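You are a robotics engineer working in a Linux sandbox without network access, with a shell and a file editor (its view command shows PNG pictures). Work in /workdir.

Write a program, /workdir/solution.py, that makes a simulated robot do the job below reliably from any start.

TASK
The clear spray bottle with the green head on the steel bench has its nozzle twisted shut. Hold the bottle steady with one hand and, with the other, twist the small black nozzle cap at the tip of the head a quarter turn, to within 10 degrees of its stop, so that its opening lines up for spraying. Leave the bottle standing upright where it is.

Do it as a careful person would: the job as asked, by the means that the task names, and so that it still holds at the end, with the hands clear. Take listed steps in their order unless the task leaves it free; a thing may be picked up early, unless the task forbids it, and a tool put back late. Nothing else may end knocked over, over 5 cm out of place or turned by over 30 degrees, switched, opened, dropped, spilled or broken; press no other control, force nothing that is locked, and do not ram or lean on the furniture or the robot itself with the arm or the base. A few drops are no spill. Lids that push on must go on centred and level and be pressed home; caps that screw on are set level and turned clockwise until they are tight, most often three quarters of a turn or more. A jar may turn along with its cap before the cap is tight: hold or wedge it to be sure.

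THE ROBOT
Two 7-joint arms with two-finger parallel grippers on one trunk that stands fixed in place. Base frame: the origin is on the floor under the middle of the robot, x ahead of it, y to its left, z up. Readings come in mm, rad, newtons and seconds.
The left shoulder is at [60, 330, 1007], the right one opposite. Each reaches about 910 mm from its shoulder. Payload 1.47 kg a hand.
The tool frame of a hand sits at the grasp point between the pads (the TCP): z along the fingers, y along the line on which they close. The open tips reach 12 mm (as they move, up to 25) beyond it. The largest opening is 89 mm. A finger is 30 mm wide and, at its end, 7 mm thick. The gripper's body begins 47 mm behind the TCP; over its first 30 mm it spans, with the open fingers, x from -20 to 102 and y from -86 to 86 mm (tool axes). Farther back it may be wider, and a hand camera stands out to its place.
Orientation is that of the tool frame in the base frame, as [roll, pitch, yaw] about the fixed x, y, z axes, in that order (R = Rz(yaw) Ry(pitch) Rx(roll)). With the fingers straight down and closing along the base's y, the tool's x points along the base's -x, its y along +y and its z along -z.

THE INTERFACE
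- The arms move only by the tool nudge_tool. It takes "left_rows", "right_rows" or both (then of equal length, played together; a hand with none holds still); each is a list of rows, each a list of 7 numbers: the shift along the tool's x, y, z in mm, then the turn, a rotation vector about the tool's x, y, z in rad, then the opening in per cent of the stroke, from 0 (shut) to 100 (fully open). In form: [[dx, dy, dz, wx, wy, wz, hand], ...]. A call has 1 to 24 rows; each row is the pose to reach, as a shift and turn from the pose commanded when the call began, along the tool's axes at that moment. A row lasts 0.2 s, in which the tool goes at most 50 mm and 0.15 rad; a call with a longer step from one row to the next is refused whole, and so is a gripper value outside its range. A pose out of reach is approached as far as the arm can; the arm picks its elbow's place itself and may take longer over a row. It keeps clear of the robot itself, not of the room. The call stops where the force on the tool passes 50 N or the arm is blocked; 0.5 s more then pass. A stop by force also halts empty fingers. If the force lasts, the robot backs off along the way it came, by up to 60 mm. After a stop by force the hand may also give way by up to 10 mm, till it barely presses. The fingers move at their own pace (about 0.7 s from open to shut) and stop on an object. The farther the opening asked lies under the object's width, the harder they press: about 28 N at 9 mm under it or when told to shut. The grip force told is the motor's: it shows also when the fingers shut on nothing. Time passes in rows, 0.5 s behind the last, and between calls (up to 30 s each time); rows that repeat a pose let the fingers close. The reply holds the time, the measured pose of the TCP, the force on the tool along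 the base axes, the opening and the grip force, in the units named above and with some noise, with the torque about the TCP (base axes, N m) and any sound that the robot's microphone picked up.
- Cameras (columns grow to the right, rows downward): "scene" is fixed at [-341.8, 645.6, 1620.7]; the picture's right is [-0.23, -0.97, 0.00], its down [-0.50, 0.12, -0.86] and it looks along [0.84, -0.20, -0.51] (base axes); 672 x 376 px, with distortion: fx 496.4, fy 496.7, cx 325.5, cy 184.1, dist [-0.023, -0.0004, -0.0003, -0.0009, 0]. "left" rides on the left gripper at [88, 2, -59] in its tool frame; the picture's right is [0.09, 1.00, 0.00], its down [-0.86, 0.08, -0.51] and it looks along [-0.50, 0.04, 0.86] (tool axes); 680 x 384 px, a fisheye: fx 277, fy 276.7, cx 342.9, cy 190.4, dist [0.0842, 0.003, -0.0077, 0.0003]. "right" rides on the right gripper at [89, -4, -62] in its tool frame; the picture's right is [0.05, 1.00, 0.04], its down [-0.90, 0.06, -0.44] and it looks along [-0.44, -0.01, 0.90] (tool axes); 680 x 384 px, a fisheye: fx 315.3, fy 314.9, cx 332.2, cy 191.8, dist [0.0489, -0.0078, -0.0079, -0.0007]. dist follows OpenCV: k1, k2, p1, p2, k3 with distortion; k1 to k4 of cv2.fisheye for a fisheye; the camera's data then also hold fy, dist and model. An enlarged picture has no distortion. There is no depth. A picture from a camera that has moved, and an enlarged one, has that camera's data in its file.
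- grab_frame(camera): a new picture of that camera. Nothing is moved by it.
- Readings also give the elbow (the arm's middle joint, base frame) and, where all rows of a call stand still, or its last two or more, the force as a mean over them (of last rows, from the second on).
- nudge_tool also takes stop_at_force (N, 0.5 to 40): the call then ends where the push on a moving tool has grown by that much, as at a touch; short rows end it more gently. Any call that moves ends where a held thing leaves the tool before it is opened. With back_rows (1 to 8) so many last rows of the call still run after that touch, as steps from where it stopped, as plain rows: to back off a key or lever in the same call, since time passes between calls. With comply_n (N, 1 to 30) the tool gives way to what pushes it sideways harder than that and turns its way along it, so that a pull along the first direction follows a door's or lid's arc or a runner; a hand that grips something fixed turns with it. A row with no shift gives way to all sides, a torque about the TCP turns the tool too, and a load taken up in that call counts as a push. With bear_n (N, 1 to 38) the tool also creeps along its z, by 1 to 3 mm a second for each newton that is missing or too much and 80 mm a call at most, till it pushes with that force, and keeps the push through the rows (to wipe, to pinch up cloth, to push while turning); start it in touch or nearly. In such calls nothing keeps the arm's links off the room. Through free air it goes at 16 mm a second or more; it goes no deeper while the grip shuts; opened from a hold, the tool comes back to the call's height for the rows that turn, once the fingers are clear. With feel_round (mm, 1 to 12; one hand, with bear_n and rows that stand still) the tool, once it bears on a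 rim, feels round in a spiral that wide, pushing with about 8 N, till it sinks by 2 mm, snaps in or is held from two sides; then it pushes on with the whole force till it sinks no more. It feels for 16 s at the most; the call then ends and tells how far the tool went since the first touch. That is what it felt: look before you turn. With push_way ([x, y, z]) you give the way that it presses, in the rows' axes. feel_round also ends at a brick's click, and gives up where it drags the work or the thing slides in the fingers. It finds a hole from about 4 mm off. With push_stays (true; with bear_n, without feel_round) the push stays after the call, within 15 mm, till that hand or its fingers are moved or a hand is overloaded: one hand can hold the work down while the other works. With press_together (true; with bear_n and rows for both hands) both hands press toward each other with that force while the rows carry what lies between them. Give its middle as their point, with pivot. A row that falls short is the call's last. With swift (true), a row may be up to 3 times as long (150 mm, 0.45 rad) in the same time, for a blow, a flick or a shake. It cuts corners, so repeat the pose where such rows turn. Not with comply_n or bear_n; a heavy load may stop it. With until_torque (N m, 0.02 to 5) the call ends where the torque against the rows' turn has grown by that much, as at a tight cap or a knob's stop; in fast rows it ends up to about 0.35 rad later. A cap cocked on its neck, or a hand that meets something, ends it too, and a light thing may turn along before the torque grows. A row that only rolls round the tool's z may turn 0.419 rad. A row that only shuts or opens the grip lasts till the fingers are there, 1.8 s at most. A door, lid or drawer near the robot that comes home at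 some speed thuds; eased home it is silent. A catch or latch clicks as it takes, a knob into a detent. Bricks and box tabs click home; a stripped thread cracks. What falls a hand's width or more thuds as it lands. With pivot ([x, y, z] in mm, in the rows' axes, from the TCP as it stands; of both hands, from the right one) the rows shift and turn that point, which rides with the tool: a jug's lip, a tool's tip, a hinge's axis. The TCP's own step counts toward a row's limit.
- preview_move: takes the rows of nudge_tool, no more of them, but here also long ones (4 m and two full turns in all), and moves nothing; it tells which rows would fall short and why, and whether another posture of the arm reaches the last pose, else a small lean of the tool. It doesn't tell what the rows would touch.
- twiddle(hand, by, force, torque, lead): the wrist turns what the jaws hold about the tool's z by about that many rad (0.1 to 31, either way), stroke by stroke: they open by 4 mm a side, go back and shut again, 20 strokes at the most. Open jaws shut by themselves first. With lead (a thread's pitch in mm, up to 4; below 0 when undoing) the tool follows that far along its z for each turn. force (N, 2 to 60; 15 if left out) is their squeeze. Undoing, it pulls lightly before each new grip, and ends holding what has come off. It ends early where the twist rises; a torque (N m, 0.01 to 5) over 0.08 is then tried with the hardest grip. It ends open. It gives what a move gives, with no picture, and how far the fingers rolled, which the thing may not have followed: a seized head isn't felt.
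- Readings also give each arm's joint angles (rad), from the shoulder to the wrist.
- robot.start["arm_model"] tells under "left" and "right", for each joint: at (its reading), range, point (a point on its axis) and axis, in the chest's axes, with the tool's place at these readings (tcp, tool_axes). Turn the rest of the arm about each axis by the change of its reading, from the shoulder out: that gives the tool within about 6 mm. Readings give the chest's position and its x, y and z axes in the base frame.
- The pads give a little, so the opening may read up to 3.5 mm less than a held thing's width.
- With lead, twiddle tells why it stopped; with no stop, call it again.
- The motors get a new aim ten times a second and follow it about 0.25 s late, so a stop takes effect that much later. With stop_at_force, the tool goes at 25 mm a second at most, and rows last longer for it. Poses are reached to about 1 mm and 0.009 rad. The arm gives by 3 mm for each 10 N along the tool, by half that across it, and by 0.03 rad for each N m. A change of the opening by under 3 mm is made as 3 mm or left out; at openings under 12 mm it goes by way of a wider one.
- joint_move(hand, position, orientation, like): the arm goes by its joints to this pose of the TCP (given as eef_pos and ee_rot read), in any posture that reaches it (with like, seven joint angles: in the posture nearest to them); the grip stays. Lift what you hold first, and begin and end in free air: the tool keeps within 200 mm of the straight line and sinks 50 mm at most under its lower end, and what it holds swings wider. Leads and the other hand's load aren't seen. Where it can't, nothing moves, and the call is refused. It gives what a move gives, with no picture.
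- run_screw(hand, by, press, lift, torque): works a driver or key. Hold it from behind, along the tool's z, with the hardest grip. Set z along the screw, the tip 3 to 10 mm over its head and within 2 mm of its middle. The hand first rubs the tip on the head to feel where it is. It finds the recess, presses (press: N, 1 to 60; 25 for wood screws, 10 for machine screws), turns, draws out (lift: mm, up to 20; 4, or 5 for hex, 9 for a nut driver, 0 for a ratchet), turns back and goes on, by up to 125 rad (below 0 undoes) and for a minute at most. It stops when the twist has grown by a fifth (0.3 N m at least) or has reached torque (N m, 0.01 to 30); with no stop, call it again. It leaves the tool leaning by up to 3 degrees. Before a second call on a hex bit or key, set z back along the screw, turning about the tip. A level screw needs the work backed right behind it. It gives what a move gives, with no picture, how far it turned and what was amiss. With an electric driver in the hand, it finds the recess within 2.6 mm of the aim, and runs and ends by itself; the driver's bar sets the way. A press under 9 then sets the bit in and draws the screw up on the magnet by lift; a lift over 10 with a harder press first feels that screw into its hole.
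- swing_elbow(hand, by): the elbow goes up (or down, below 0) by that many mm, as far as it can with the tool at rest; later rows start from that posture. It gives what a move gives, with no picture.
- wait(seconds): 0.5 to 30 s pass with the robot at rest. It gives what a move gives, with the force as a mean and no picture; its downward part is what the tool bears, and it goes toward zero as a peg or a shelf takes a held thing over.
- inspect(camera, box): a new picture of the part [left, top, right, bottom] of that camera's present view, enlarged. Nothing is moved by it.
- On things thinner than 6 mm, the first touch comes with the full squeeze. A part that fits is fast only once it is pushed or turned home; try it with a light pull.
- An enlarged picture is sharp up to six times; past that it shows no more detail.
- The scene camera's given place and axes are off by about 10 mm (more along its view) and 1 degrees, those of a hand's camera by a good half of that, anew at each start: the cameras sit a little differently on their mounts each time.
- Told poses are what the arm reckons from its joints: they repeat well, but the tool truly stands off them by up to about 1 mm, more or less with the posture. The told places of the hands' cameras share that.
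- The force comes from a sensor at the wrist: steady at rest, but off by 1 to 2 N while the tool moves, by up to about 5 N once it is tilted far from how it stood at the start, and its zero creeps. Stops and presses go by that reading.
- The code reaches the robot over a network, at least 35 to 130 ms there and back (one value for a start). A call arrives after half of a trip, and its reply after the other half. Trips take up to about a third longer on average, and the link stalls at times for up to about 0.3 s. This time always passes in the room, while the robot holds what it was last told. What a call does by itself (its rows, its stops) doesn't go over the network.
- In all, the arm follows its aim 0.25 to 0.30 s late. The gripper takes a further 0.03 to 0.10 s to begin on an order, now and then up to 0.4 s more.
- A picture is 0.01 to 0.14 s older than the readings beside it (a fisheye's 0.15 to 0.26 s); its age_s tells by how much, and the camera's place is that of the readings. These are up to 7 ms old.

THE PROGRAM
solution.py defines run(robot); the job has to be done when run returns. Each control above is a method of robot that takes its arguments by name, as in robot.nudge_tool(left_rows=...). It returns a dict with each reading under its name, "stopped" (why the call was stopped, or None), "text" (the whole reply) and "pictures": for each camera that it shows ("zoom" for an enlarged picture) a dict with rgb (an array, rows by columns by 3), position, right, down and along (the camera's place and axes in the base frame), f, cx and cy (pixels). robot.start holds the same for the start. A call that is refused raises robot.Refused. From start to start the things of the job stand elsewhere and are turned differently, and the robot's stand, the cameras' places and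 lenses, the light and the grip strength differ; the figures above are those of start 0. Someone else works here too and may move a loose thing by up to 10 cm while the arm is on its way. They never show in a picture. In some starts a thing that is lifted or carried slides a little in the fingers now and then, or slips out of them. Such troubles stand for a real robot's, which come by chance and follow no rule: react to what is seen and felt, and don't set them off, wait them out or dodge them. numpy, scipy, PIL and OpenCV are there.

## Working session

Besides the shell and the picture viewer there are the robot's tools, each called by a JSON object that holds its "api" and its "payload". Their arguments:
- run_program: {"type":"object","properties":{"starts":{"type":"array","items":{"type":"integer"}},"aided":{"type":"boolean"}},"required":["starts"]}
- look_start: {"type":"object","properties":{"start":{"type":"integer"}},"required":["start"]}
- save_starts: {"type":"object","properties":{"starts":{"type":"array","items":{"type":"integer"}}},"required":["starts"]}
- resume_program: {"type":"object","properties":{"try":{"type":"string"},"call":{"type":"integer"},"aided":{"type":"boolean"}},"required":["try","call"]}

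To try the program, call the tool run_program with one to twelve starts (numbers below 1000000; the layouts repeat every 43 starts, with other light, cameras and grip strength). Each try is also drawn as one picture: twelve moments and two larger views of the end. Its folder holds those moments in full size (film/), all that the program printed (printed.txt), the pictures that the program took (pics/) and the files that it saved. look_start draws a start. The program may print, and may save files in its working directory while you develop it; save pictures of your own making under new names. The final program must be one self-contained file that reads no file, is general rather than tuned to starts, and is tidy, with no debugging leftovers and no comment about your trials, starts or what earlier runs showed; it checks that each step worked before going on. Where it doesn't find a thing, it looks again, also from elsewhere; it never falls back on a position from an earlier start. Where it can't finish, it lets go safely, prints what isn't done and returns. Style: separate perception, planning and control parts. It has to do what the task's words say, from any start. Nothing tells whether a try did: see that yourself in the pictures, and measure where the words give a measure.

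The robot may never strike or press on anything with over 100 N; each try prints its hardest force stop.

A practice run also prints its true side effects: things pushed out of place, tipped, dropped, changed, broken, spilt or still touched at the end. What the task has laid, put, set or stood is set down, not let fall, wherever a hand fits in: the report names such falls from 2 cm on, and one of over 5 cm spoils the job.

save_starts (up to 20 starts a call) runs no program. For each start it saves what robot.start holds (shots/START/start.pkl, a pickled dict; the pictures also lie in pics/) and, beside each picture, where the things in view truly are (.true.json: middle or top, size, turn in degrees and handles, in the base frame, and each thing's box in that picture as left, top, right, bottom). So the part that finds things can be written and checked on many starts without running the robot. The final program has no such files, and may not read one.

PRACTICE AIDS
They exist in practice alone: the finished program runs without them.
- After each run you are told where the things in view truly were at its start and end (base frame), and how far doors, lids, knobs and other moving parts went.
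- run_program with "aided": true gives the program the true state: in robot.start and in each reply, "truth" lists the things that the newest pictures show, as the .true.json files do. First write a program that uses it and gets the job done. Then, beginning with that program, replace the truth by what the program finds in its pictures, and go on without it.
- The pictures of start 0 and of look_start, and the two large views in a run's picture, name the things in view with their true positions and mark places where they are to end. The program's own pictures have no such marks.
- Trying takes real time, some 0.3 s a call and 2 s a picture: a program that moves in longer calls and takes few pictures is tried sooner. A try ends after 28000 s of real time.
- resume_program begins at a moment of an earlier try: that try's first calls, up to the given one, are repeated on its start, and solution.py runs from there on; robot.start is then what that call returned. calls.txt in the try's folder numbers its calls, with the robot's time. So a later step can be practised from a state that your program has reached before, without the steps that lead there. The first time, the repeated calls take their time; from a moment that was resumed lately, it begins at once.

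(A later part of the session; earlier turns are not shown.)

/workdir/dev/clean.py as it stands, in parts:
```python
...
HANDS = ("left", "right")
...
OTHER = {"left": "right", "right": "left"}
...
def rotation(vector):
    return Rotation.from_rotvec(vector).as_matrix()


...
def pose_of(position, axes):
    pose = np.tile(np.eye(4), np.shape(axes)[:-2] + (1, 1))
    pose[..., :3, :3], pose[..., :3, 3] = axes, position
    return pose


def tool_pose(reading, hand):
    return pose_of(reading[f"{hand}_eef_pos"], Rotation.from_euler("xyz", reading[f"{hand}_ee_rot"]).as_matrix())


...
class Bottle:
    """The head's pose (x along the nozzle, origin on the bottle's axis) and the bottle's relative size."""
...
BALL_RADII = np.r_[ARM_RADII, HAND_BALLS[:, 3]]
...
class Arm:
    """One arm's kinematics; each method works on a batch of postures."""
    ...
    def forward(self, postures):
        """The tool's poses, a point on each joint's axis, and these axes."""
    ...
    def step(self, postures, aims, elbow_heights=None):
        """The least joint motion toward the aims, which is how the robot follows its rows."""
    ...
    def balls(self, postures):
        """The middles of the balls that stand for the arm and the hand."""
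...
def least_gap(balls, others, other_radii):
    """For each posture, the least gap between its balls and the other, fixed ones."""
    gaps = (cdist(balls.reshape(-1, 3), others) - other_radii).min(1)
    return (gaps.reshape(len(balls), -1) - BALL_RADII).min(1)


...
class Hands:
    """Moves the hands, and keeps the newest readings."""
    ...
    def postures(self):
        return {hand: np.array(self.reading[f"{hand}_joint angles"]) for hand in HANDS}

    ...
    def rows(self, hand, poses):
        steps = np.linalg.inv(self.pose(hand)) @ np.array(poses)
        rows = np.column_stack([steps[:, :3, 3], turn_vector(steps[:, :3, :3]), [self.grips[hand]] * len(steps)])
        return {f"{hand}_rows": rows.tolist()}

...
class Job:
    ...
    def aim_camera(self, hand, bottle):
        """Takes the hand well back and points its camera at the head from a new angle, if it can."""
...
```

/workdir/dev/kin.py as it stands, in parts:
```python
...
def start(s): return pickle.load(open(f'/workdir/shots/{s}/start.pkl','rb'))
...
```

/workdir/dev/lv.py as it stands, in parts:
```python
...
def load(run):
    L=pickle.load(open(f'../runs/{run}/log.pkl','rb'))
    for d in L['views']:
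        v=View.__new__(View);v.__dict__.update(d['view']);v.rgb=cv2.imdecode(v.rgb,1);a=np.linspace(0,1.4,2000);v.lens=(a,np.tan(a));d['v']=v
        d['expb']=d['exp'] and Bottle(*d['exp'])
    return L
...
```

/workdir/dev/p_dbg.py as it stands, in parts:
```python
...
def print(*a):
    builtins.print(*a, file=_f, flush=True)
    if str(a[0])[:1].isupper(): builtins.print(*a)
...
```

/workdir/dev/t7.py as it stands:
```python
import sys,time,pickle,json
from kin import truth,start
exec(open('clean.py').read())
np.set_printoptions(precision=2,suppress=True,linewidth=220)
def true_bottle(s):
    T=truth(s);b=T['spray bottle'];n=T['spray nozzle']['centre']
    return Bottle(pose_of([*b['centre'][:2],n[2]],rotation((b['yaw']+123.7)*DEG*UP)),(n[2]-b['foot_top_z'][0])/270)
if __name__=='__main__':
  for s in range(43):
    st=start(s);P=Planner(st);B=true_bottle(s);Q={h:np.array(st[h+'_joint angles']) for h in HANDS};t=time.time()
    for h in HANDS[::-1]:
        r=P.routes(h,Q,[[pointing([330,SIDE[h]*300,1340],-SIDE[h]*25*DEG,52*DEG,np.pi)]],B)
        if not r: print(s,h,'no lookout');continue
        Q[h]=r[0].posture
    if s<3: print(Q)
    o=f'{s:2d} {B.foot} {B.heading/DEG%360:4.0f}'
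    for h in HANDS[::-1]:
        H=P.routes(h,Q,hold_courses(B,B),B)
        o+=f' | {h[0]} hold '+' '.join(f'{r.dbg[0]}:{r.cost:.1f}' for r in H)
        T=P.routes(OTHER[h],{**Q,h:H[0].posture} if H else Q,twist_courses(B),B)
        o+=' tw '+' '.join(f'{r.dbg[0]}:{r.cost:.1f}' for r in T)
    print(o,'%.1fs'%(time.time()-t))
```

```bash
cd /workdir && ls runs | tail -30; cat runs/018_start60/dbg.txt | cut -c1-330 | head -120; cat dev/t11.py
```

```text
012_start33
013_start12
013_start33
014_start44
014_start45
014_start46
014_start48
014_start55
014_start76
015_start46
016_start43
016_start44
016_start45
016_start47
016_start49
016_start50
017_start49
017_start51
018_start47
018_start49
018_start52
018_start53
018_start54
018_start56
018_start57
018_start58
018_start59
018_start60
018_start61
018_start62
> survey
> travel
   follow left t 3.6 [462.3, 138.2, 1303.2] F [0.0, 0.1, 0.1] Fo [0.1, 0.0, 0.0] tw -0.01 op 88.7 0.1  err 1.0 0.003
   follow left t 6.0 [460.2, 135.7, 1320.8] F [-0.1, 0.0, -0.1] Fo [-0.5, 0.1, 0.0] tw -0.00 op 88.7 0.2  err 0.7 0.007
   follow left t 7.7 [431.3, 160.3, 1351.5] F [-0.2, 0.2, -0.2] Fo [0.0, -0.6, 0.0] tw -0.03 op 88.7 0.0  err 0.3 0.009
  TRAVEL left cost 0.09 [ 0.63 -0.56 -0.37  1.81  0.58  1.21 -2.  ] dev 0.01
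> travel
   follow right t 10.9 [317.8, -283.4, 1274.6] F [-0.4, 0.1, 0.3] Fo [-0.1, 0.1, 0.1] tw 0.00 op 88.7 0.1  err 1.1 0.004
   follow right t 12.9 [346.3, -336.2, 1307.0] F [0.3, -0.2, -0.2] Fo [0.0, 0.1, 0.0] tw 0.00 op 88.7 0.1  err 0.7 0.005
   follow right t 14.9 [397.2, -428.2, 1323.6] F [0.0, -0.1, -0.2] Fo [0.0, 0.1, 0.0] tw -0.02 op 88.7 0.2  err 0.8 0.003
  TRAVEL right cost 0.05 [ 1.14 -1.03 -1.12  1.64  0.48  1.64 -2.18] dev 0.01
   view 0 left NONE None
   view 1 left NONE None
   view 2 left NONE None
   view 3 left NONE None
   view 4 left NONE None
   view 5 right d349 share 1.00 hd 135.1
   locate n1 [ 388.12 -187.75 1183.98] hd 134.6 lean 0.0 s 1.030 misfit 0.9 sd 24.2 ERR [-10.5    8.51   7.98] true hd 134 tilt 0 now 0.0
   view 6 left NONE None
   view 7 left NONE None
> travel
   follow left t 21.7 [385.2, 188.5, 1335.1] F [-0.2, 0.1, -0.4] Fo [0.4, -0.3, -0.3] tw -0.03 op 88.7 0.0  err 1.0 0.005
   follow left t 23.4 [361.3, 195.9, 1321.9] F [0.0, 0.3, -0.1] Fo [0.4, -0.4, -0.3] tw -0.06 op 88.7 0.2  err 1.0 0.004
   follow left t 25.2 [348.8, 209.9, 1310.0] F [0.4, 0.4, 0.2] Fo [0.3, -0.3, -0.2] tw -0.09 op 88.7 0.1  err 0.4 0.006
  TRAVEL left cost 0.04 [ 0.61 -0.94 -0.64  2.41  1.23  1.28 -1.56] dev 0.01
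   view 8 left d472 share 0.94 hd 135.6
   locate n2 [ 390.8  -171.98 1172.17] hd 134.5 lean 0.2 s 1.085 misfit 3.0 sd 9.0 ERR [ 1.62 -4.58 -4.05] true hd 134 tilt 0 now 0.0
> travel
   follow right t 28.7 [386.8, -391.9, 1311.0] F [0.3, -0.3, -0.3] Fo [0.1, 0.4, -0.1] tw -0.03 op 88.7 0.1  err 0.6 0.006
   follow right t 30.0 [357.1, -330.1, 1315.1] F [0.2, -0.8, 0.4] Fo [0.0, 0.3, -0.1] tw -0.03 op 88.7 0.0  err 0.9 0.005
   follow right t 31.6 [347.5, -274.5, 1280.6] F [-0.2, -0.6, -0.1] Fo [0.2, 0.5, -0.2] tw -0.03 op 88.7 0.0  err 0.3 0.003
  TRAVEL right cost 0.06 [ 0.45 -0.87 -0.52  2.11  0.59  1.45 -1.22] dev 0.01
   view 9 right d224 share 1.00 hd 134.5
   locate n3 [ 388.25 -173.03 1175.53] hd 134.4 lean 0.4 s 1.083 misfit 5.2 sd 5.2 ERR [ 2.53 -2.15 -0.83] true hd 134 tilt 0 now 0.0
> travel
   follow left t 36.0 [371.6, 176.9, 1311.6] F [-0.1, 0.3, 0.0] Fo [0.5, -0.1, -0.2] tw -0.08 op 88.7 0.0  err 1.0 0.005
   follow left t 37.3 [399.2, 149.9, 1357.3] F [0.3, 0.4, -0.2] Fo [0.3, -0.3, -0.2] tw -0.07 op 88.7 0.1  err 1.3 0.004
   follow left t 38.9 [392.6, 94.8, 1338.9] F [0.3, 0.5, 0.2] Fo [0.1, 0.0, 0.3] tw -0.05 op 88.7 0.0  err 0.4 0.003
  TRAVEL left cost 0.06 [ 1.29 -0.34 -1.02  1.64  1.    1.71 -2.24] dev 0.01
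   view 10 left d378 share 1.00 hd 134.1
   locate n4 [ 389.72 -174.45 1177.92] hd 134.4 lean 0.6 s 1.074 misfit 7.4 sd 2.2 ERR [-0.01 -2.17  1.37] true hd 134 tilt 0 now 0.0
> travel
   follow right t 42.7 [330.4, -258.8, 1273.1] F [0.4, -0.4, -0.4] Fo [0.2, 0.4, 0.0] tw -0.02 op 88.7 0.0  err 0.5 0.003
   follow right t 44.3 [313.6, -276.4, 1316.3] F [0.0, -0.6, -0.2] Fo [0.2, 0.3, 0.0] tw -0.02 op 88.7 0.1  err 0.4 0.008
   follow right t 45.9 [320.0, -237.2, 1292.9] F [0.4, -0.4, -0.6] Fo [0.2, 0.5, 0.0] tw -0.03 op 88.7 0.0  err 0.8 0.003
  TRAVEL right cost 0.06 [-0.15 -1.1   0.01  2.25  0.63  1.29 -0.19] dev 0.01
   view 11 right d224 share 1.00 hd 134.5
   locate n5 [ 389.26 -176.22 1176.84] hd 134.5 lean 0.5 s 1.084 misfit 12.2 sd 0.9 ERR [-0.44 -0.52  0.42] true hd 134 tilt 0 now 0.0
  HOLDS 4.0s [('left', 1.38, 'dip 20 turn 0'), ('right', 3.61, 'dip 28 turn 0')]
> take_hold
> travel
   view 12 right d224 share 1.00 hd 134.5
   locate n6 [ 389.25 -176.3  1176.8 ] hd 134.5 lean 0.5 s 1.084 misfit 13.2 sd 0.9 ERR [-0.46 -0.45  0.39] true hd 134 tilt 0 now 0.0
   follow left t 55.7 [392.4, 17.7, 1318.3] F [0.1, 0.4, -0.1] Fo [0.1, -0.4, -0.1] tw -0.01 op 88.7 0.0  err 0.8 0.007
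   view 13 right d224 share 1.00 hd 134.5
   locate n6 [ 389.24 -176.3  1176.8 ] hd 134.5 lean 0.5 s 1.084 misfit 13.2 sd 0.9 ERR [-0.45 -0.45  0.39] true hd 134 tilt 0 now 0.0
   follow left t 59.7 [398.7, -40.3, 1313.1] F [0.1, 0.3, -0.1] Fo [-0.3, -0.1, -0.3] tw -0.01 op 88.7 0.1  err 1.0 0.003
   view 14 right d224 share 1.00 hd 134.5
   locate n6 [ 389.23 -176.32 1176.79] hd 134.5 lean 0.5 s 1.084 misfit 13.3 sd 0.9 ERR [-0.45 -0.43  0.38] true hd 134 tilt 0 now 0.0
   follow left t 63.9 [328.2, 61.4, 1377.8] F [0.2, 0.3, 0.1] Fo [0.1, -0.4, 0.2] tw 0.02 op 88.7 0.1  err 1.2 0.004
   swing_elbow left t 65.2 [327.6, 60.8, 1378.0] F [-0.1, 0.0, 0.2] Fo [-0.2, -0.3, -0.1] tw 0.03 op 88.7 0.1  
   view 15 right d224 share 1.00 hd 134.4
   locate n6 [ 389.26 -176.3  1176.8 ] hd 134.5 lean 0.5 s 1.084 misfit 13.3 sd 0.9 ERR [-0.46 -0.47  0.39] true hd 134 tilt 0 now 0.0
PREVIEW left hand would fall short: row 3, 4, 5 (row 3: the arm would meet the robot's body; short by 36.0 mm and 0.052 rad; another posture of the arm reaches the last pose) [[0.367, -0.634, 0.422, 1.728, -0.302, 1.255, -2.009], [-0.147, -1.101, 0.003, 2.251, 0.63, 1.295, -0.187]]
Trying again: the left hand cannot go the planned way.
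> let_go
> let_go
> survey
> travel
   follow left t 70.3 [344.7, 126.9, 1303.8] F [-0.2, 0.1, 0.0] Fo [-0.1, -0.1, 0.0] tw 0.01 op 88.7 0.1  err 0.7 0.007
   follow left t 72.6 [355.6, 182.9, 1304.6] F [0.2, -0.1, -0.2] Fo [-0.3, -0.1, -0.3] tw -0.05 op 88.7 0.0  err 0.5 0.003
   follow left t 74.8 [372.3, 212.4, 1310.6] F [0.2, 0.1, -0.3] Fo [-0.2, -0.4, -0.4] tw -0.09 op 88.7 0.1  err 0.4 0.002
  TRAVEL left cost 0.08 [ 0.79 -0.61 -0.87  2.11  1.17  1.68 -2.07] dev 0.01
   view 16 left d473 share 0.93 hd 135.5
   locate n6 [ 389.25 -176.34 1177.14] hd 134.5 lean 0.5 s 1.083 misfit 14.2 sd 0.9 ERR [-0.58 -0.45  0.71] true hd 134 tilt 0 now 0.0
> travel
   follow right t 78.9 [338.3, -257.1, 1302.9] F [-0.1, -0.2, 0.1] Fo [0.1, 0.4, -0.1] tw -0.03 op 88.7 0.1  err 0.3 0.005
   follow right t 80.3 [339.3, -228.7, 1315.8] F [-0.2, -0.3, -0.5] Fo [0.0, 0.5, -0.3] tw -0.02 op 88.7 0.0  err 0.9 0.008
   follow right t 81.8 [335.4, -197.9, 1322.0] F [-0.1, -0.7, 0.0] Fo [0.3, 0.4, -0.2] tw -0.01 op 88.7 0.1  err 0.6 0.003
  TRAVEL right cost 0.04 [ 0.15 -0.7   0.02  1.78  0.33  1.57 -0.83] dev 0.01
   view 17 right d233 share 0.99 hd 134.3
   locate n7 [ 389.31 -175.94 1176.5 ] hd 134.6 lean 0.5 s 1.086 misfit 18.0 sd 0.7 ERR [-0.16 -0.66  0.02] true hd 134 tilt 0 now 0.0
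  HOLDS 4.2s [('left', 1.12, 'dip 20 turn 0')]
> take_hold
> travel
   view 18 right d232 share 0.97 hd 134.3
   locate n8 [ 389.33 -175.87 1176.4 ] hd 134.6 lean 0.6 s 1.087 misfit 20.2 sd 0.7 ERR [-0.08 -0.71 -0.1 ] true hd 134 tilt 0 now 0.0
   follow left t 92.0 [282.6, 73.6, 1266.6] F [0.3, 0.1, 0.0] Fo [-0.5, -0.1, -0.2] tw -0.02 op 88.7 0.1  err 1.2 0.003
   view 19 right d232 share 0.97 hd 134.3
   locate n8 [ 389.32 -175.86 1176.39] hd 134.6 lean 0.6 s 1.087 misfit 20.2 sd 0.7 ERR [-0.07 -0.71 -0.12] true hd 134 tilt 0 now 0.0
   follow left t 96.9 [219.6, -26.2, 1260.2] F [0.5, 0.2, -0.1] Fo [-0.2, 0.0, -0.1] tw 0.02 op 88.7 0.1  err 0.7 0.006
   swing_elbow left t 97.9 [218.9, -26.6, 1260.4] F [0.1, 0.0, 0.0] Fo [-0.3, -0.5, -0.1] tw 0.02 op 88.7 0.0  
   view 20 right d232 share 0.97 hd 134.3
   locate n8 [ 389.33 -175.85 1176.37] hd 134.6 lean 0.6 s 1.087 misfit 20.4 sd 0.7 ERR [-0.06 -0.72 -0.15] true hd 134 tilt 0 now 0.0
   follow left t 100.4 [217.9, -44.6, 1257.3] F [0.4, 0.1, -0.2] Fo [-0.4, -0.4, -0.4] tw 0.01 op 88.7 0.0  err 1.1 0.003
   view 21 right d233 share 0.97 hd 134.3
   locate n8 [ 389.33 -175.87 1176.4 ] hd 134.6 lean 0.6 s 1.087 misfit 20.2 sd 0.7 ERR [-0.08 -0.71 -0.11] true hd 134 tilt 0 now 0.0
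   follow left t 103.6 [221.9, -119.9, 1214.7] F [-0.2, -0.1, 0.1] Fo [-0.1, -0.1, -0.1] tw 0.02 op 88.7 0.0  err 0.9 0.004
   view 22 right d232 share 0.97 hd 134.4
   locate n8 [ 389.32 -175.88 1176.42] hd 134.6 lean 0.6 s 1.087 misfit 20.0 sd 0.7 ERR [-0.08 -0.7  -0.08] true hd 134 tilt 0 now 0.0
   follow left t 107.7 [268.3, -199.5, 1100.0] F [0.7, 0.4, 0.2] Fo [-0.2, -0.2, -0.4] tw 0.02 op 88.7 0.0  err 0.8 0.007
   swing_elbow left t 109.3 [267.8, -199.5, 1099.8] F [0.2, 0.0, -0.3] Fo [-0.1, -0.1, 0.1] tw 0.02 op 88.7 0.1  
  TRAVEL left cost 1.12 [ 0.74  1.23  1.76  1.59 -2.41  2.58 -1.34] dev 2.48
   view 23 right d232 share 0.97 hd 134.4
   locate n8 [ 389.32 -175.87 1176.4 ] hd 134.6 lean 0.6 s 1.087 misfit 20.2 sd 0.7 ERR [-0.08 -0.7  -0.1 ] true hd 134 tilt 0 now 0.0
   follow left t 112.3 [308.1, -191.7, 1059.2] F [-0.4, -0.5, -0.6] Fo [-0.3, -0.5, -0.1] tw 0.01 op 88.7 0.1  err 1.1 0.002
   view 24 right d232 share 0.97 hd 134.4
   locate n8 [ 389.32 -175.86 1176.38] hd 134.6 lean 0.6 s 1.087 misfit 20.3 sd 0.7 ERR [-0.06 -0.71 -0.12] true hd 134 tilt 0 now 0.0
   follow left t 117.5 [378.5, -177.8, 1034.3] F [0.1, -0.1, -0.2] Fo [0.0, -0.1, 0.1] tw 0.01 op 88.7 0.1  err 0.5 0.001
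   view 25 right d231 share 0.94 hd 134.4
   locate n8 [ 389.35 -175.92 1176.43] hd 134.6 lean 0.5 s 1.085 misfit 20.4 sd 0.7 ERR [-0.22 -0.68 -0.04] true hd 134 tilt 0 now 0.0
   grip left t 120.6 [378.3, -177.8, 1034.3] F [0.0, 0.0, -0.3] Fo [-0.1, -0.2, -0.1] tw 0.01 op 60.0 0.1  
   grip left t 122.0 [378.3, -177.8, 1034.3] F [0.2, 0.0, -0.3] Fo [-0.2, 0.0, 0.1] tw 0.00 op 50.0 0.0  
   grip left t 123.9 [377.9, -177.8, 1034.4] F [-0.2, -0.1, -0.2] Fo [0.0, -0.3, 0.1] tw 0.02 op 42.4 9.3  
   grip left t 125.3 [378.2, -178.5, 1034.2] F [-0.4, 0.4, -0.2] Fo [0.0, -0.1, -0.1] tw 0.04 op 41.6 15.9  
   forget
> carry
> twist_cap
> face_cap
   view 26 right d232 share 0.99 hd 134.8
exec(open('t7.py').read().split("\nif __name__")[0])
def to_views(st,B):
    A={h:Arm(st,h) for h in HANDS};Q={h:np.array(st[h+'_joint angles']) for h in HANDS};cs=[]
    for b in (Bottle(pose_of([650,0,1130],np.eye(3)),1.),B):
      for h in HANDS:
        p=st['pictures'][h];M=np.linalg.inv(tool_pose(st,h))@pose_of(p['position'],np.c_[p['right'],p['down'],p['along']])
        P=Planner(A,Q,b);ob=P.balls[OTHER[h]];now=A[h].forward(Q[h][None])[0][0]
        V=[[p] for p in viewpoints(h,M,b.point(0,0,0),ob) if abs(roll_between(now@M,p@M))>45*DEG]
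        r=P.through(h,V,6)
        if r: Q[h]=r[0].posture
        cs.append(r[0].cost if r else 99)
    return A,Q,cs
def desc(r): return f"{r.hand} c{r.cost:.1f} dip{np.arcsin(-r.course[0][2,2])/DEG:.0f} turn{apart(*r.course[2:])[1]/DEG:.0f}"
if __name__=='__main__':
  for s in (range(int(sys.argv[1]),43,2) if len(sys.argv)==2 else map(int,sys.argv[1:])):
    st=start(s);B=true_bottle(s);t=time.time();A,Q,cs=to_views(st,B)
    t=time.time();P=Planner(A,Q,B);o=[desc(r) for r in P.holds()[:2]]
    if not o:
        try: W=P.workplace(lambda x:True);o=['WORK',(W.head-B.head)[:2,3].round(),round(wrapped(W.heading-B.heading)/DEG)]
        except Trouble: o='FAIL'
    print(f'{s:2d} {B.foot} {B.heading/DEG%360:4.0f} v{np.round(cs,1)}',o,'%.1fs'%(time.time()-t),flush=True)
```

```bash
cd /workdir && tail -n +120 runs/018_start60/dbg.txt | cut -c1-400; cat dev/t7.py | head -40; cat dev/t21.py; grep -h "robot's body" runs/*/dbg.txt | cut -c1-400
```

```text
   view 26 right d232 share 0.99 hd 134.8
   locate n1 [ 390.07 -175.9  1176.72] hd 134.9 lean 0.2 s 1.086 misfit 2.3 sd 1.6 ERR [ 0.04 -0.23  0.54] true hd 134 tilt 0 now 0.0
Trying again: the right hand cannot get to the cap.
> leave_cap
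> let_go
> travel
   follow right t 128.5 [327.4, -271.0, 1327.0] F [0.1, -0.2, 0.1] Fo [-0.2, 0.0, -0.2] tw -0.02 op 88.7 0.0  err 0.4 0.008
   follow right t 130.4 [318.4, -310.2, 1349.5] F [0.1, 0.1, 0.0] Fo [-0.1, 0.1, -0.1] tw -0.02 op 88.7 0.1  err 0.9 0.004
   follow right t 132.0 [293.4, -377.5, 1335.8] F [0.2, -0.1, 0.5] Fo [-0.1, 0.1, -0.1] tw -0.03 op 88.7 0.0  err 1.0 0.006
  TRAVEL right cost 0.05 [-0.27 -0.96 -0.37  2.08  0.72  1.54  0.09] dev 0.01
   grip right t 134.3 [293.4, -377.3, 1336.1] F [0.2, -0.4, 0.1] Fo [-0.2, 0.1, -0.2] tw -0.03 op 88.7 0.0  
> twist_cap
> face_cap
   view 27 right d345 share 1.00 hd 135.5
   locate n2 [ 390.05 -175.94 1175.7 ] hd 134.9 lean 0.3 s 1.081 misfit 3.9 sd 1.0 ERR [-0.22 -0.16 -0.61] true hd 134 tilt 0 now 0.0
Trying again: the right hand cannot get to the cap.
> leave_cap
> let_go
> travel
   follow right t 137.9 [317.9, -345.5, 1360.3] F [-0.2, -0.8, -0.1] Fo [-0.2, -0.1, -0.1] tw -0.03 op 88.7 0.0  err 0.4 0.006
   follow right t 139.7 [334.5, -257.6, 1343.7] F [0.5, -0.7, -0.2] Fo [-0.3, -0.1, -0.1] tw -0.02 op 88.7 0.1  err 0.8 0.006
   follow right t 141.6 [336.7, -198.7, 1321.8] F [-0.3, -0.3, -0.2] Fo [-0.3, 0.0, -0.1] tw -0.02 op 88.7 0.0  err 1.1 0.010
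  TRAVEL right cost 0.05 [ 0.13 -0.69  0.03  1.77  0.34  1.59 -0.86] dev 0.01
   grip right t 143.8 [336.7, -198.7, 1321.8] F [0.1, -0.3, -0.1] Fo [-0.3, 0.0, -0.1] tw -0.01 op 88.7 0.2  
> twist_cap
> face_cap
   view 28 right d231 share 0.97 hd 134.7
   locate n3 [ 390.04 -176.04 1175.89] hd 134.9 lean 0.4 s 1.081 misfit 6.9 sd 1.0 ERR [-0.29 -0.09 -0.48] true hd 134 tilt 0 now 0.0
Not done: twisting the nozzle open (the right hand cannot get to the cap).
> leave_cap
> let_go
> travel
   follow right t 147.1 [357.6, -324.2, 1308.9] F [0.1, 0.0, 0.0] Fo [-0.2, -0.1, 0.0] tw -0.02 op 88.7 0.0  err 0.8 0.004
   follow right t 148.9 [325.4, -350.0, 1326.9] F [0.1, 0.5, 0.1] Fo [-0.2, 0.3, 0.0] tw -0.03 op 88.7 0.0  err 1.4 0.003
   follow right t 150.8 [292.4, -378.5, 1336.5] F [0.0, -0.1, -0.2] Fo [-0.1, 0.0, -0.1] tw -0.02 op 88.7 0.1  err 0.9 0.006
  TRAVEL right cost 0.05 [-0.3  -0.95 -0.36  2.08  0.74  1.56  0.07] dev 0.01
   grip right t 153.0 [292.7, -378.4, 1336.4] F [0.2, -0.1, -0.6] Fo [-0.2, -0.1, 0.0] tw -0.02 op 88.7 0.1  
> carry
> leave_bottle
> let_go
   grip left t 154.4 [378.2, -178.5, 1034.3] F [0.2, 0.0, -0.2] Fo [0.2, -0.4, -0.4] tw 0.00 op 52.8 0.0  
   grip left t 156.0 [378.2, -178.5, 1034.3] F [0.2, 0.0, -0.2] Fo [0.1, -0.1, -0.3] tw 0.01 op 88.7 0.1  
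PREVIEW left hand would fall short: row 4 (row 4: the arm would meet the other arm; short by 5.0 mm and 0.0 rad; another posture of the arm reaches the last pose) [[0.44, 1.363, 1.74, 1.777, -2.505, 2.423, -1.344], [-0.302, -0.955, -0.363, 2.077, 0.74, 1.559, 0.068]]
Not done: taking the hand off the bottle (the left hand cannot go the planned way).
> check_bottle
   view 29 right d346 share 1.00 hd 135.5
   locate n3 [ 390.06 -175.91 1175.8 ] hd 134.9 lean 0.3 s 1.081 misfit 5.4 sd 1.0 ERR [-0.22 -0.24 -0.52] true hd 134 tilt 0 now 0.0
import sys,time,pickle,json
from kin import truth,start
exec(open('clean.py').read())
np.set_printoptions(precision=2,suppress=True,linewidth=220)
def true_bottle(s):
    T=truth(s);b=T['spray bottle'];n=T['spray nozzle']['centre']
    return Bottle(pose_of([*b['centre'][:2],n[2]],rotation((b['yaw']+123.7)*DEG*UP)),(n[2]-b['foot_top_z'][0])/270)
if __name__=='__main__':
  for s in range(43):
    st=start(s);P=Planner(st);B=true_bottle(s);Q={h:np.array(st[h+'_joint angles']) for h in HANDS};t=time.time()
    for h in HANDS[::-1]:
        r=P.routes(h,Q,[[pointing([330,SIDE[h]*300,1340],-SIDE[h]*25*DEG,52*DEG,np.pi)]],B)
        if not r: print(s,h,'no lookout');continue
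        Q[h]=r[0].posture
    if s<3: print(Q)
    o=f'{s:2d} {B.foot} {B.heading/DEG%360:4.0f}'
    for h in HANDS[::-1]:
        H=P.routes(h,Q,hold_courses(B,B),B)
        o+=f' | {h[0]} hold '+' '.join(f'{r.dbg[0]}:{r.cost:.1f}' for r in H)
        T=P.routes(OTHER[h],{**Q,h:H[0].posture} if H else Q,twist_courses(B),B)
        o+=' tw '+' '.join(f'{r.dbg[0]}:{r.cost:.1f}' for r in T)
    print(o,'%.1fs'%(time.time()-t))
exec(open('clean.py').read())
import pickle,sys
from kin import start
np.set_printoptions(precision=2,suppress=True,linewidth=220)
L=pickle.load(open('../runs/017_start49/log.pkl','rb'));st=start(49);A={h:Arm(st,h) for h in HANDS}
for k,text,R in L['previews']:
    q=np.array([R['left_joint angles']]);qr=np.array([R['right_joint angles']]);ob=A['right'].balls(qr)[0];P=tool_pose(R,'left')
    print(text[:60]);print('right balls',ob[:10].round().tolist(),R['right_elbow'])
    for i,row in enumerate(k['left_rows']):
        aim=(P@pose_of(row[:3],rotation(row[3:6])))[None]
        for _ in range(3): q=A['left'].step(q,aim).postures
        b=A['left'].balls(q)[0];G=cdist(b,ob)-BALL_RADII[:,None]-BALL_RADII
        o=np.dstack(np.unravel_index(np.argsort(G.ravel())[:4],G.shape))[0]
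        print(i+1,q[0],[(int(a),int(c),round(G[a,c])) for a,c in o])
    print('left balls',b[:10].round().tolist())
print(A['left'].points,A['left'].axes,A['left'].zero)
PREVIEW left hand would fall short: row 3, 4, 5 (row 3: the arm would meet the robot's body; short by 36.0 mm and 0.052 rad; another posture of the arm reaches the last pose) [[0.367, -0.634, 0.422, 1.728, -0.302, 1.255, -2.009], [-0.147, -1.101, 0.003, 2.251, 0.63, 1.295, -0.187]]
```

View /workdir/runs/018_start49/film.png

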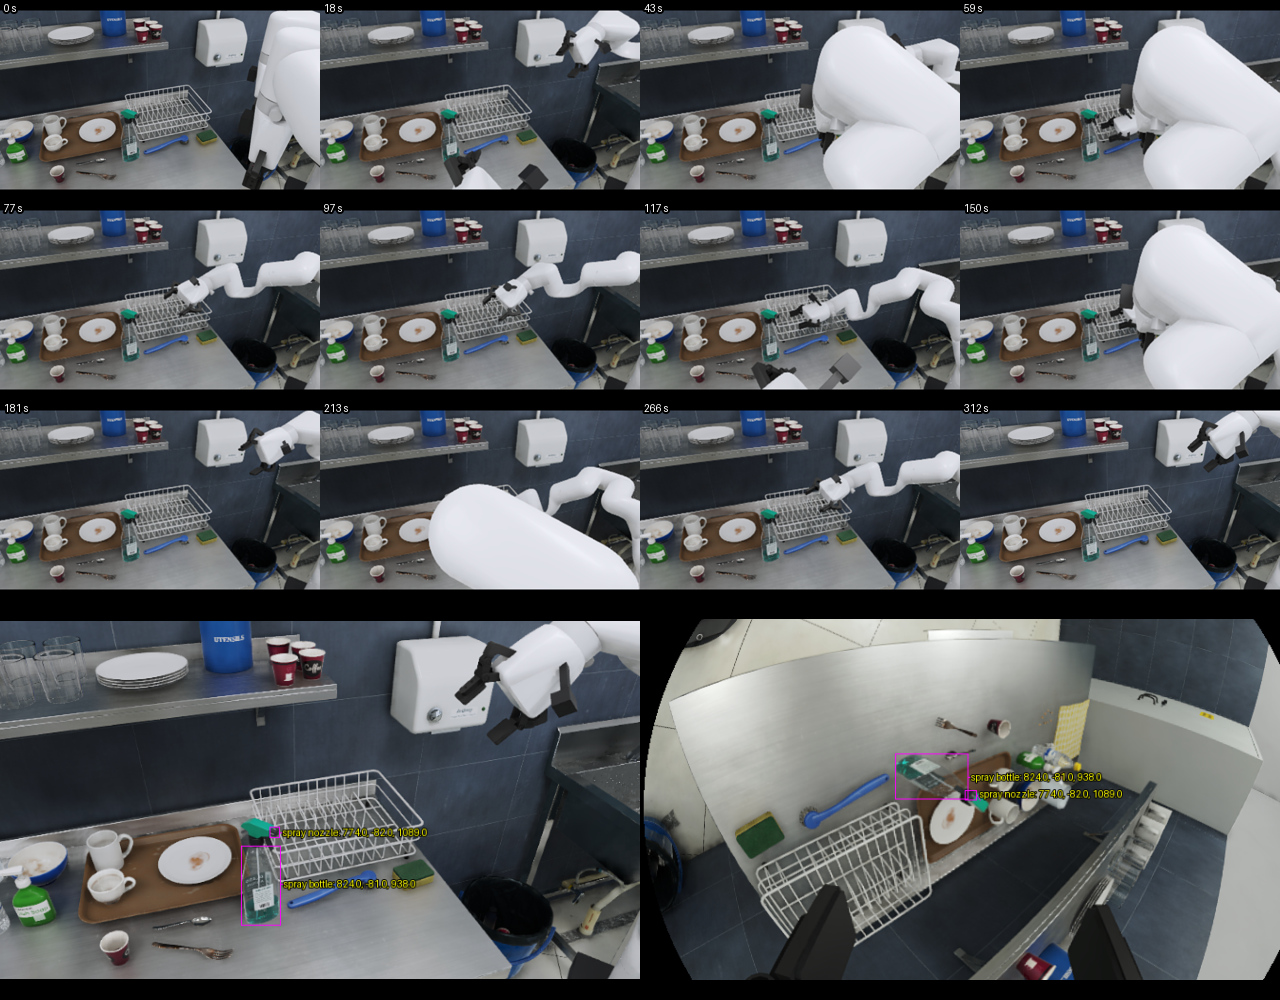

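```bash
cd /workdir && grep -v "view\|locate" runs/018_start49/dbg.txt | cut -c1-220 | sed -n 20,75p; cat runs/018_start49/printed.txt | head -30
```

```text
   follow right t 30.9 [365.6, -421.8, 1305.6] F [0.3, -0.3, -0.3] Fo [0.3, -0.7, 1.8] tw -0.00 op 89.0 0.0  err 1.0 0.008
  TRAVEL right cost 0.07 [ 0.24 -1.22 -0.64  2.47  0.8   0.82 -1.21] dev 0.01
  HOLDS 3.9s [('right', 0.92, 'dip 4 turn 0')]
> take_hold
> travel
   follow right t 40.7 [507.7, -375.2, 1269.9] F [0.2, -0.4, -0.6] Fo [0.5, -0.8, 1.9] tw -0.01 op 89.0 0.0  err 1.2 0.008
   swing_elbow right t 41.9 [508.0, -375.3, 1269.9] F [0.4, 0.0, -0.2] Fo [0.6, -0.4, 2.0] tw -0.00 op 89.0 0.0  
   follow right t 45.5 [651.1, -290.1, 1206.1] F [0.4, -0.9, -0.1] Fo [0.1, -0.5, 2.3] tw -0.00 op 89.0 0.1  err 2.0 0.004
   follow right t 48.7 [676.1, -260.1, 1169.7] F [0.5, -0.3, -0.5] Fo [0.2, -0.3, 2.1] tw 0.00 op 89.0 0.0  err 1.3 0.006
   follow right t 52.5 [710.4, -221.3, 1108.9] F [0.4, -0.1, -0.4] Fo [0.3, -0.3, 1.8] tw 0.01 op 89.0 0.1  err 1.6 0.004
   follow right t 55.8 [753.7, -190.9, 1009.5] F [0.4, -0.2, -0.4] Fo [0.6, -0.7, 1.8] tw 0.01 op 89.0 0.1  err 0.2 0.002
  TRAVEL right cost 0.92 [ 0.32  0.6  -0.5   1.71  2.02  1.32 -2.22] dev 0.07
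   follow right t 59.2 [778.8, -153.7, 950.3] F [-2.3, -1.7, 5.3] Fo [0.7, -0.6, 2.2] tw -0.30 op 89.0 0.1  err 4.7 0.005
Trying again: the right hand was held up (stopped in row 1 (right hand): the force on the tool changed by as much as was asked; the commanded pose now lies on the row's line, as far along as the tool got).
> let_go
> let_go
   grip right t 63.4 [780.1, -153.2, 949.7] F [0.5, -0.1, 0.2] Fo [0.4, -0.7, 2.1] tw -0.01 op 89.0 0.1  
   grip right t 64.6 [780.1, -153.2, 949.7] F [0.4, 0.0, 0.2] Fo [0.3, -0.6, 1.8] tw -0.01 op 89.0 0.0  
   follow right t 66.3 [754.1, -190.7, 1009.2] F [0.6, -0.2, -0.5] Fo [0.1, -0.3, 1.6] tw 0.01 op 89.0 0.0  err 0.5 0.007
   forget
> survey
> travel
   follow left t 68.3 [441.3, 270.7, 1370.5] F [0.5, -0.9, 1.7] Fo [0.4, -0.3, -0.2] tw 0.01 op 89.0 0.0  err 1.2 0.007
   follow left t 70.2 [428.7, 393.3, 1319.7] F [0.3, -1.3, 2.9] Fo [0.3, -0.3, -0.5] tw 0.01 op 89.0 0.1  err 1.0 0.009
   follow left t 71.9 [400.3, 439.0, 1323.3] F [0.3, -1.2, 3.2] Fo [0.5, -0.1, -0.4] tw -0.00 op 89.0 0.0  err 0.8 0.006
  TRAVEL left cost 0.05 [ 0.69 -0.62 -1.16  1.73  0.86  1.73 -2.37] dev 0.02
> travel
   follow right t 76.8 [659.2, -173.3, 1136.7] F [0.5, -0.2, -0.2] Fo [0.0, -1.4, 3.5] tw 0.03 op 89.0 0.2  err 1.5 0.007
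   follow right t 78.5 [514.5, -190.7, 1248.2] F [0.1, 0.1, -0.6] Fo [0.1, -0.9, 3.3] tw 0.04 op 89.0 0.1  err 0.9 0.010
   follow right t 80.7 [441.1, -296.3, 1334.1] F [0.2, -0.4, -0.2] Fo [0.4, -1.2, 3.3] tw 0.01 op 89.0 0.1  err 2.1 0.010
  TRAVEL right cost 0.08 [ 0.28 -0.65 -0.42  1.96  0.72  1.23 -2.34] dev 0.01
  HOLDS 3.1s [('right', 0.87, 'dip 4 turn 0')]
> take_hold
> travel
   follow right t 90.0 [572.0, -247.3, 1243.1] F [0.3, -0.2, -0.3] Fo [0.2, -1.0, 3.2] tw 0.02 op 89.0 0.0  err 0.7 0.004
   follow right t 93.1 [630.9, -197.8, 1169.3] F [0.3, -0.3, -0.1] Fo [0.4, -1.1, 3.5] tw 0.00 op 89.0 0.1  err 0.3 0.008
   follow right t 96.2 [663.9, -174.4, 1108.1] F [0.2, -0.4, -0.2] Fo [0.5, -1.1, 3.2] tw 0.03 op 89.0 0.0  err 0.5 0.006
   follow right t 98.9 [673.3, -171.1, 1096.7] F [0.4, -0.4, -0.3] Fo [0.6, -1.5, 3.2] tw 0.03 op 89.0 0.0  err 0.4 0.004
   follow right t 102.7 [753.3, -192.8, 1009.2] F [0.1, -0.5, -0.3] Fo [0.4, -1.3, 3.2] tw 0.03 op 89.0 0.0  err 0.6 0.007
  TRAVEL right cost 0.87 [ 0.18  0.59 -0.33  1.69  1.94  1.28 -2.25] dev 0.03
   follow right t 106.1 [777.2, -155.4, 949.5] F [-2.1, -2.1, 5.5] Fo [0.1, -1.0, 3.5] tw -0.28 op 89.0 0.1  err 4.7 0.016
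Trying again: the right hand was held up (stopped in row 1 (right hand): the force on the tool changed by as much as was asked; the commanded pose now lies on the row's line, as far along as the tool got).
> let_go
> let_go
   grip right t 110.4 [779.8, -151.4, 949.7] F [0.7, -0.4, -0.3] Fo [0.6, -1.3, 3.7] tw 0.02 op 89.0 0.1  
   grip right t 111.6 [779.8, -151.4, 949.7] F [0.5, -0.6, -0.4] Fo [0.4, -1.1, 3.5] tw 0.02 op 89.0 0.1  
   follow right t 114.1 [753.9, -192.5, 1008.3] F [0.6, -0.4, -0.3] Fo [0.3, -1.2, 3.5] tw 0.03 op 89.0 0.1  err 1.1 0.003
   forget
> survey
> travel
   follow left t 116.7 [400.1, 310.5, 1322.2] F [-0.2, -0.6, 1.9] Fo [0.3, -0.4, -0.3] tw 0.00 op 89.0 0.0  err 1.0 0.004
   follow left t 118.4 [449.8, 235.4, 1336.8] F [0.3, -0.6, 1.9] Fo [0.4, -0.4, -0.2] tw -0.00 op 89.0 0.1  err 1.6 0.009
   follow left t 120.3 [452.2, 153.0, 1382.0] F [0.2, -0.2, 2.0] Fo [0.2, -0.4, -0.3] tw 0.00 op 89.0 0.0  err 0.4 0.007
  TRAVEL left cost 0.06 [ 0.66 -0.36 -0.34  1.48  0.37  1.37 -2.35] dev 0.01
> travel
   follow right t 124.9 [669.9, -153.7, 1126.8] F [0.3, -0.5, -0.2] Fo [0.2, -0.5, 1.8] tw 0.02 op 89.0 0.1  err 0.6 0.005
Trying again: the right hand was held up (stopped in row 1 (right hand): the force on the tool changed by as much as was asked; the commanded pose now lies on the row's line, as far along as the tool got).
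Trying again: the right hand was held up (stopped in row 1 (right hand): the force on the tool changed by as much as was asked; the commanded pose now lies on the row's line, as far along as the tool got).
Trying again: the right hand was held up (stopped in row 2 (right hand): the force on the tool changed by as much as was asked; the commanded pose now lies on the row's line, as far along as the tool got).
Trying again: the right hand was held up (stopped in row 1 (right hand): the force on the tool changed by as much as was asked; the commanded pose now lies on the row's line, as far along as the tool got).
Trying again: the right hand was held up (stopped in row 4 (right hand): the force on the tool changed by as much as was asked; the commanded pose now lies on the row's line, as far along as the tool got).
Not done: twisting the nozzle open (the right hand was held up (stopped in row 1 (right hand): the force on the tool changed by as much as was asked; the commanded pose now lies on the row's line, as far along as the tool got)).
```

```bash
cd /workdir/dev && cat > t22.py <<'EOF'
exec(open('clean.py').read())
import pickle,sys
from kin import start
np.set_printoptions(precision=2,suppress=True,linewidth=220)
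L=pickle.load(open('../runs/018_start60/log.pkl','rb'));st=start(17);A={h:Arm(st,h) for h in HANDS}
k,text,R=L['previews'][0]
q=np.array([R['left_joint angles']]);P=tool_pose(R,'left')
print(text, R['chest position'], st['chest position'])
for i,row in enumerate(k['left_rows']):
    aim=(P@pose_of(row[:3],rotation(row[3:6])))[None]
    for _ in range(3): q=A['left'].step(q,aim).postures
    b=A['left'].balls(q)[0]
    print(i+1,q[0],aim[0,:3,3].round());print('   ',b.round().astype(int).tolist())
EOF
python3 t22.py; cat kin.py | head -20; ls ../shots | wc -l; cat ../shots/6/pics/*scene*.true.json | head -60
```

```text
left hand would fall short: row 3, 4, 5 (row 3: the arm would meet the robot's body; short by 36.0 mm and 0.052 rad; another posture of the arm reaches the last pose) [-0.0, -0.1, 1006.9] [-0.1, -0.2, 1006.9]
1 [ 0.34 -0.65  0.52  1.72 -0.34  1.26 -1.94] [ 300.   35. 1383.]
    [[60, 330, 877], [60, 330, 1007], [3, 350, 1086], [-55, 371, 1166], [-82, 353, 1267], [-86, 316, 1359], [-47, 265, 1388], [-7, 215, 1417], [32, 164, 1445], [71, 114, 1474], [95, 59, 1520], [143, 53, 1488], [184, 49, 1460], [217, 45, 1438], [243, 87, 1398], [257, -5, 1434], [274, 70, 1384], [284, 6, 1409], [304, 35, 1380], [202, 8, 1350]]
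2 [ 0.31 -0.66  0.63  1.7  -0.38  1.26 -1.86] [ 274.    7. 1381.]
    [[60, 330, 877], [60, 330, 1007], [1, 348, 1086], [-57, 367, 1165], [-89, 345, 1264], [-98, 303, 1354], [-63, 249, 1381], [-28, 195, 1408], [8, 141, 1436], [43, 87, 1463], [62, 28, 1506], [111, 23, 1477], [154, 19, 1452], [189, 15, 1432], [217, 58, 1394], [229, -35, 1429], [249, 41, 1381], [257, -24, 1406], [279, 6, 1379], [179, -20, 1342]]
3 [ 0.26 -0.66  0.75  1.69 -0.42  1.27 -1.79] [ 254.  -24. 1371.]
    [[60, 330, 877], [60, 330, 1007], [1, 345, 1086], [-59, 361, 1165], [-93, 333, 1262], [-107, 286, 1349], [-75, 229, 1373], [-43, 172, 1398], [-12, 114, 1422], [20, 57, 1447], [35, -7, 1485], [86, -11, 1459], [130, -14, 1436], [165, -17, 1417], [195, 27, 1382], [206, -66, 1416], [228, 11, 1371], [235, -55, 1395], [258, -24, 1369], [160, -50, 1327]]
4 [ 0.19 -0.65  0.88  1.68 -0.47  1.28 -1.73] [ 238.  -54. 1354.]
    [[60, 330, 877], [60, 330, 1007], [1, 341, 1087], [-59, 353, 1166], [-96, 318, 1260], [-113, 266, 1343], [-84, 206, 1364], [-55, 146, 1385], [-26, 85, 1406], [3, 25, 1426], [15, -42, 1460], [66, -45, 1435], [112, -47, 1414], [148, -49, 1397], [179, -4, 1364], [189, -99, 1395], [212, -20, 1354], [219, -86, 1376], [242, -55, 1352], [147, -80, 1305]]
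5 [ 0.11 -0.64  1.02  1.67 -0.5   1.28 -1.67] [ 228.  -84. 1332.]
    [[60, 330, 877], [60, 330, 1007], [1, 336, 1087], [-58, 342, 1168], [-96, 301, 1259], [-115, 244, 1338], [-88, 181, 1354], [-62, 118, 1370], [-35, 56, 1386], [-8, -7, 1403], [1, -77, 1430], [54, -79, 1407], [100, -80, 1387], [136, -81, 1371], [168, -34, 1342], [178, -130, 1369], [202, -50, 1332], [208, -116, 1351], [233, -84, 1330], [139, -108, 1279]]
import numpy as np, pickle, json
from scipy.spatial.transform import Rotation as Rot
def skew(a): return np.array([[0,-a[2],a[1]],[a[2],0,-a[0]],[-a[1],a[0],0]])
class Arm:
    def __init__(s,start,side):
        m=start['arm_model'][side]; C=np.array(start['chest axes']).T; c=np.array(start['chest position'])
        s.q0=np.array(m['at']); s.lo,s.hi=np.array(m['range']).T
        s.pt=np.array(m['point'])@C.T+c; ax=np.array(m['axis'])@C.T; s.ax=ax/np.linalg.norm(ax,axis=1)[:,None]
        s.tcp=C@m['tcp']+c; s.R=Rot.from_matrix(C@np.array(m['tool_axes']).T).as_matrix()
        s.K=np.array([skew(a) for a in s.ax]); s.K2=s.K@s.K
    def fk(s,q):
        q=np.atleast_2d(q); n=len(q); R=np.tile(np.eye(3),(n,1,1)); t=np.zeros((n,3)); P=[];A=[]
        for j in range(7):
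            p=R@s.pt[j]+t; P.append(p); A.append(R@s.ax[j])
            d=(q[:,j]-s.q0[j])[:,None,None]
            R=R@(np.eye(3)+np.sin(d)*s.K[j]+(1-np.cos(d))*s.K2[j]); t=p-R@s.pt[j]
        return R@s.tcp+t,R@s.R,np.stack(P,1),np.stack(A,1)
    def ik(s,p,R,q,it=60,margin=0.1):
        q=np.array(q,float)
        for i in range(it+1):
60
{"time_s": 0.0, "things": [{"name": "spray bottle", "centre": [824.0, -81.0, 938.0], "size": [83.0, 45.0, 240.0], "yaw": 57.0, "tilt": 0, "foot_top_z": [818.0, 1058.0], "box": [327, 235, 367, 318]}, {"name": "spray nozzle", "centre": [774.0, -82.0, 1089.0], "handles": [[773.0, -82.0, 1089.0]], "moves": "turns", "axis": [1.0, 0.02, 0.0], "pivot": [774.0, -82.0, 1089.0], "now": 0.0, "shut_open": [0.0, 90.0], "box": [358, 218, 368, 230]}]}
```

```bash
cd /workdir/dev && cat > probe.py <<'EOF'
import pickle, re
def run(robot):
    A={h:Arm(robot.start,h) for h in HANDS}; H=Hands(robot); rng=np.random.default_rng(1); out=[]
    # park the right arm out of the way
    job=Job(robot); job.aim_camera('right', Bottle(pose_of([500,-750,1130],np.eye(3)),1.)); job.aim_camera('left', Bottle(pose_of([650,0,1130],np.eye(3)),1.)); H=job.hands
    for hand in HANDS:
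        arm=A[hand]; q0=H.postures()[hand]; ob=A[OTHER[hand]].balls(H.postures()[OTHER[hand]][None])[0]
        Q=q0+rng.normal(size=(40000,7))*[.8,.7,.8,.5,.8,.6,.8]
        Q=Q[np.all((Q>arm.low+.3)&(Q<arm.high-.3),1)]
        B=arm.balls(Q)[:,2:]
        near=(np.hypot(B[...,0]+30,B[...,1])<70).any(1)|((np.abs(B[...,0])<90)&(np.abs(B[...,1])<200)&(B[...,2]<950)).any(1)
        n=0
        for q in Q[near]:
            ways=arm.forward(np.linspace(q0,q,25)[1:])[0]; p=q0[None]; P=[]
            for w in ways:
                for _ in range(3): p=arm.step(p,w[None]).postures
                P.append(p[0])
            P=np.array(P); b=arm.balls(P)
            if least_gap(b,ob,BALL_RADII).min()<10: continue
            b=b[:,2:]
            if not ((np.hypot(b[...,0]+30,b[...,1])<90).any() or ((np.abs(b[...,0])<110)&(np.abs(b[...,1])<200)&(b[...,2]<950)).any()): continue
            t=robot.preview_move(**H.rows(hand,ways))['text']
            out.append((hand,P,t)); n+=1
            if n>=150: break
    pickle.dump((out,{k:v for k,v in robot.start.items() if k!='pictures'}),open('probe.pkl','wb'))
    print(len(out),sum("robot's body" in t for _,_,t in out))
EOF
cat clean.py probe.py > ../solution.py
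```

```text
(no output)
```

{"api": "run_program", "payload": {"starts": [60], "aided": true}}

```text
start 60: the program ran to its end; ended at 42 s after 314 calls; force stops 0; side effects: none; picture: runs/019_start60/film.png
truly, at the start (base frame, mm): spray bottle middle [388.0, -176.0, 1013.0], turned 10.0 degrees; spray nozzle middle [351.0, -138.0, 1176.0], turned to 0.0 degrees (shut 0.0, open 90.0); spray head middle [385.0, -172.0, 1154.0], turned 10.0 degrees; spray trigger middle [364.0, -151.0, 1146.0], turned to -0.0 degrees (shut 0.0, open 20.0)
truly, at the end (base frame, mm): spray bottle middle [388.0, -176.0, 1013.0], turned 10.0 degrees; spray nozzle middle [351.0, -138.0, 1176.0], turned to 0.0 degrees (shut 0.0, open 90.0); dryer start button middle [573.0, -753.0, 1240.0], slid to -0.0 (shut 0.0, open 4.0); spray trigger middle [364.0, -151.0, 1146.0], turned to -0.0 degrees (shut 0.0, open 20.0); spray head middle [385.0, -172.0, 1154.0], turned 10.0 degrees
truly, parts that move: spray nozzle turns from 0 (shut) to 90 (open) degrees: 0 at the start, 0 to 0 on the way, 0 at the end; spray trigger turns from 0 (shut) to 20 (open) degrees: -0 at the start, -0 to -0 on the way, -0 at the end; dryer start button slides from 0 (shut) to 4 (open) mm: -0 at the start, -0 to -0 on the way, -0 at the end
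300 215
```

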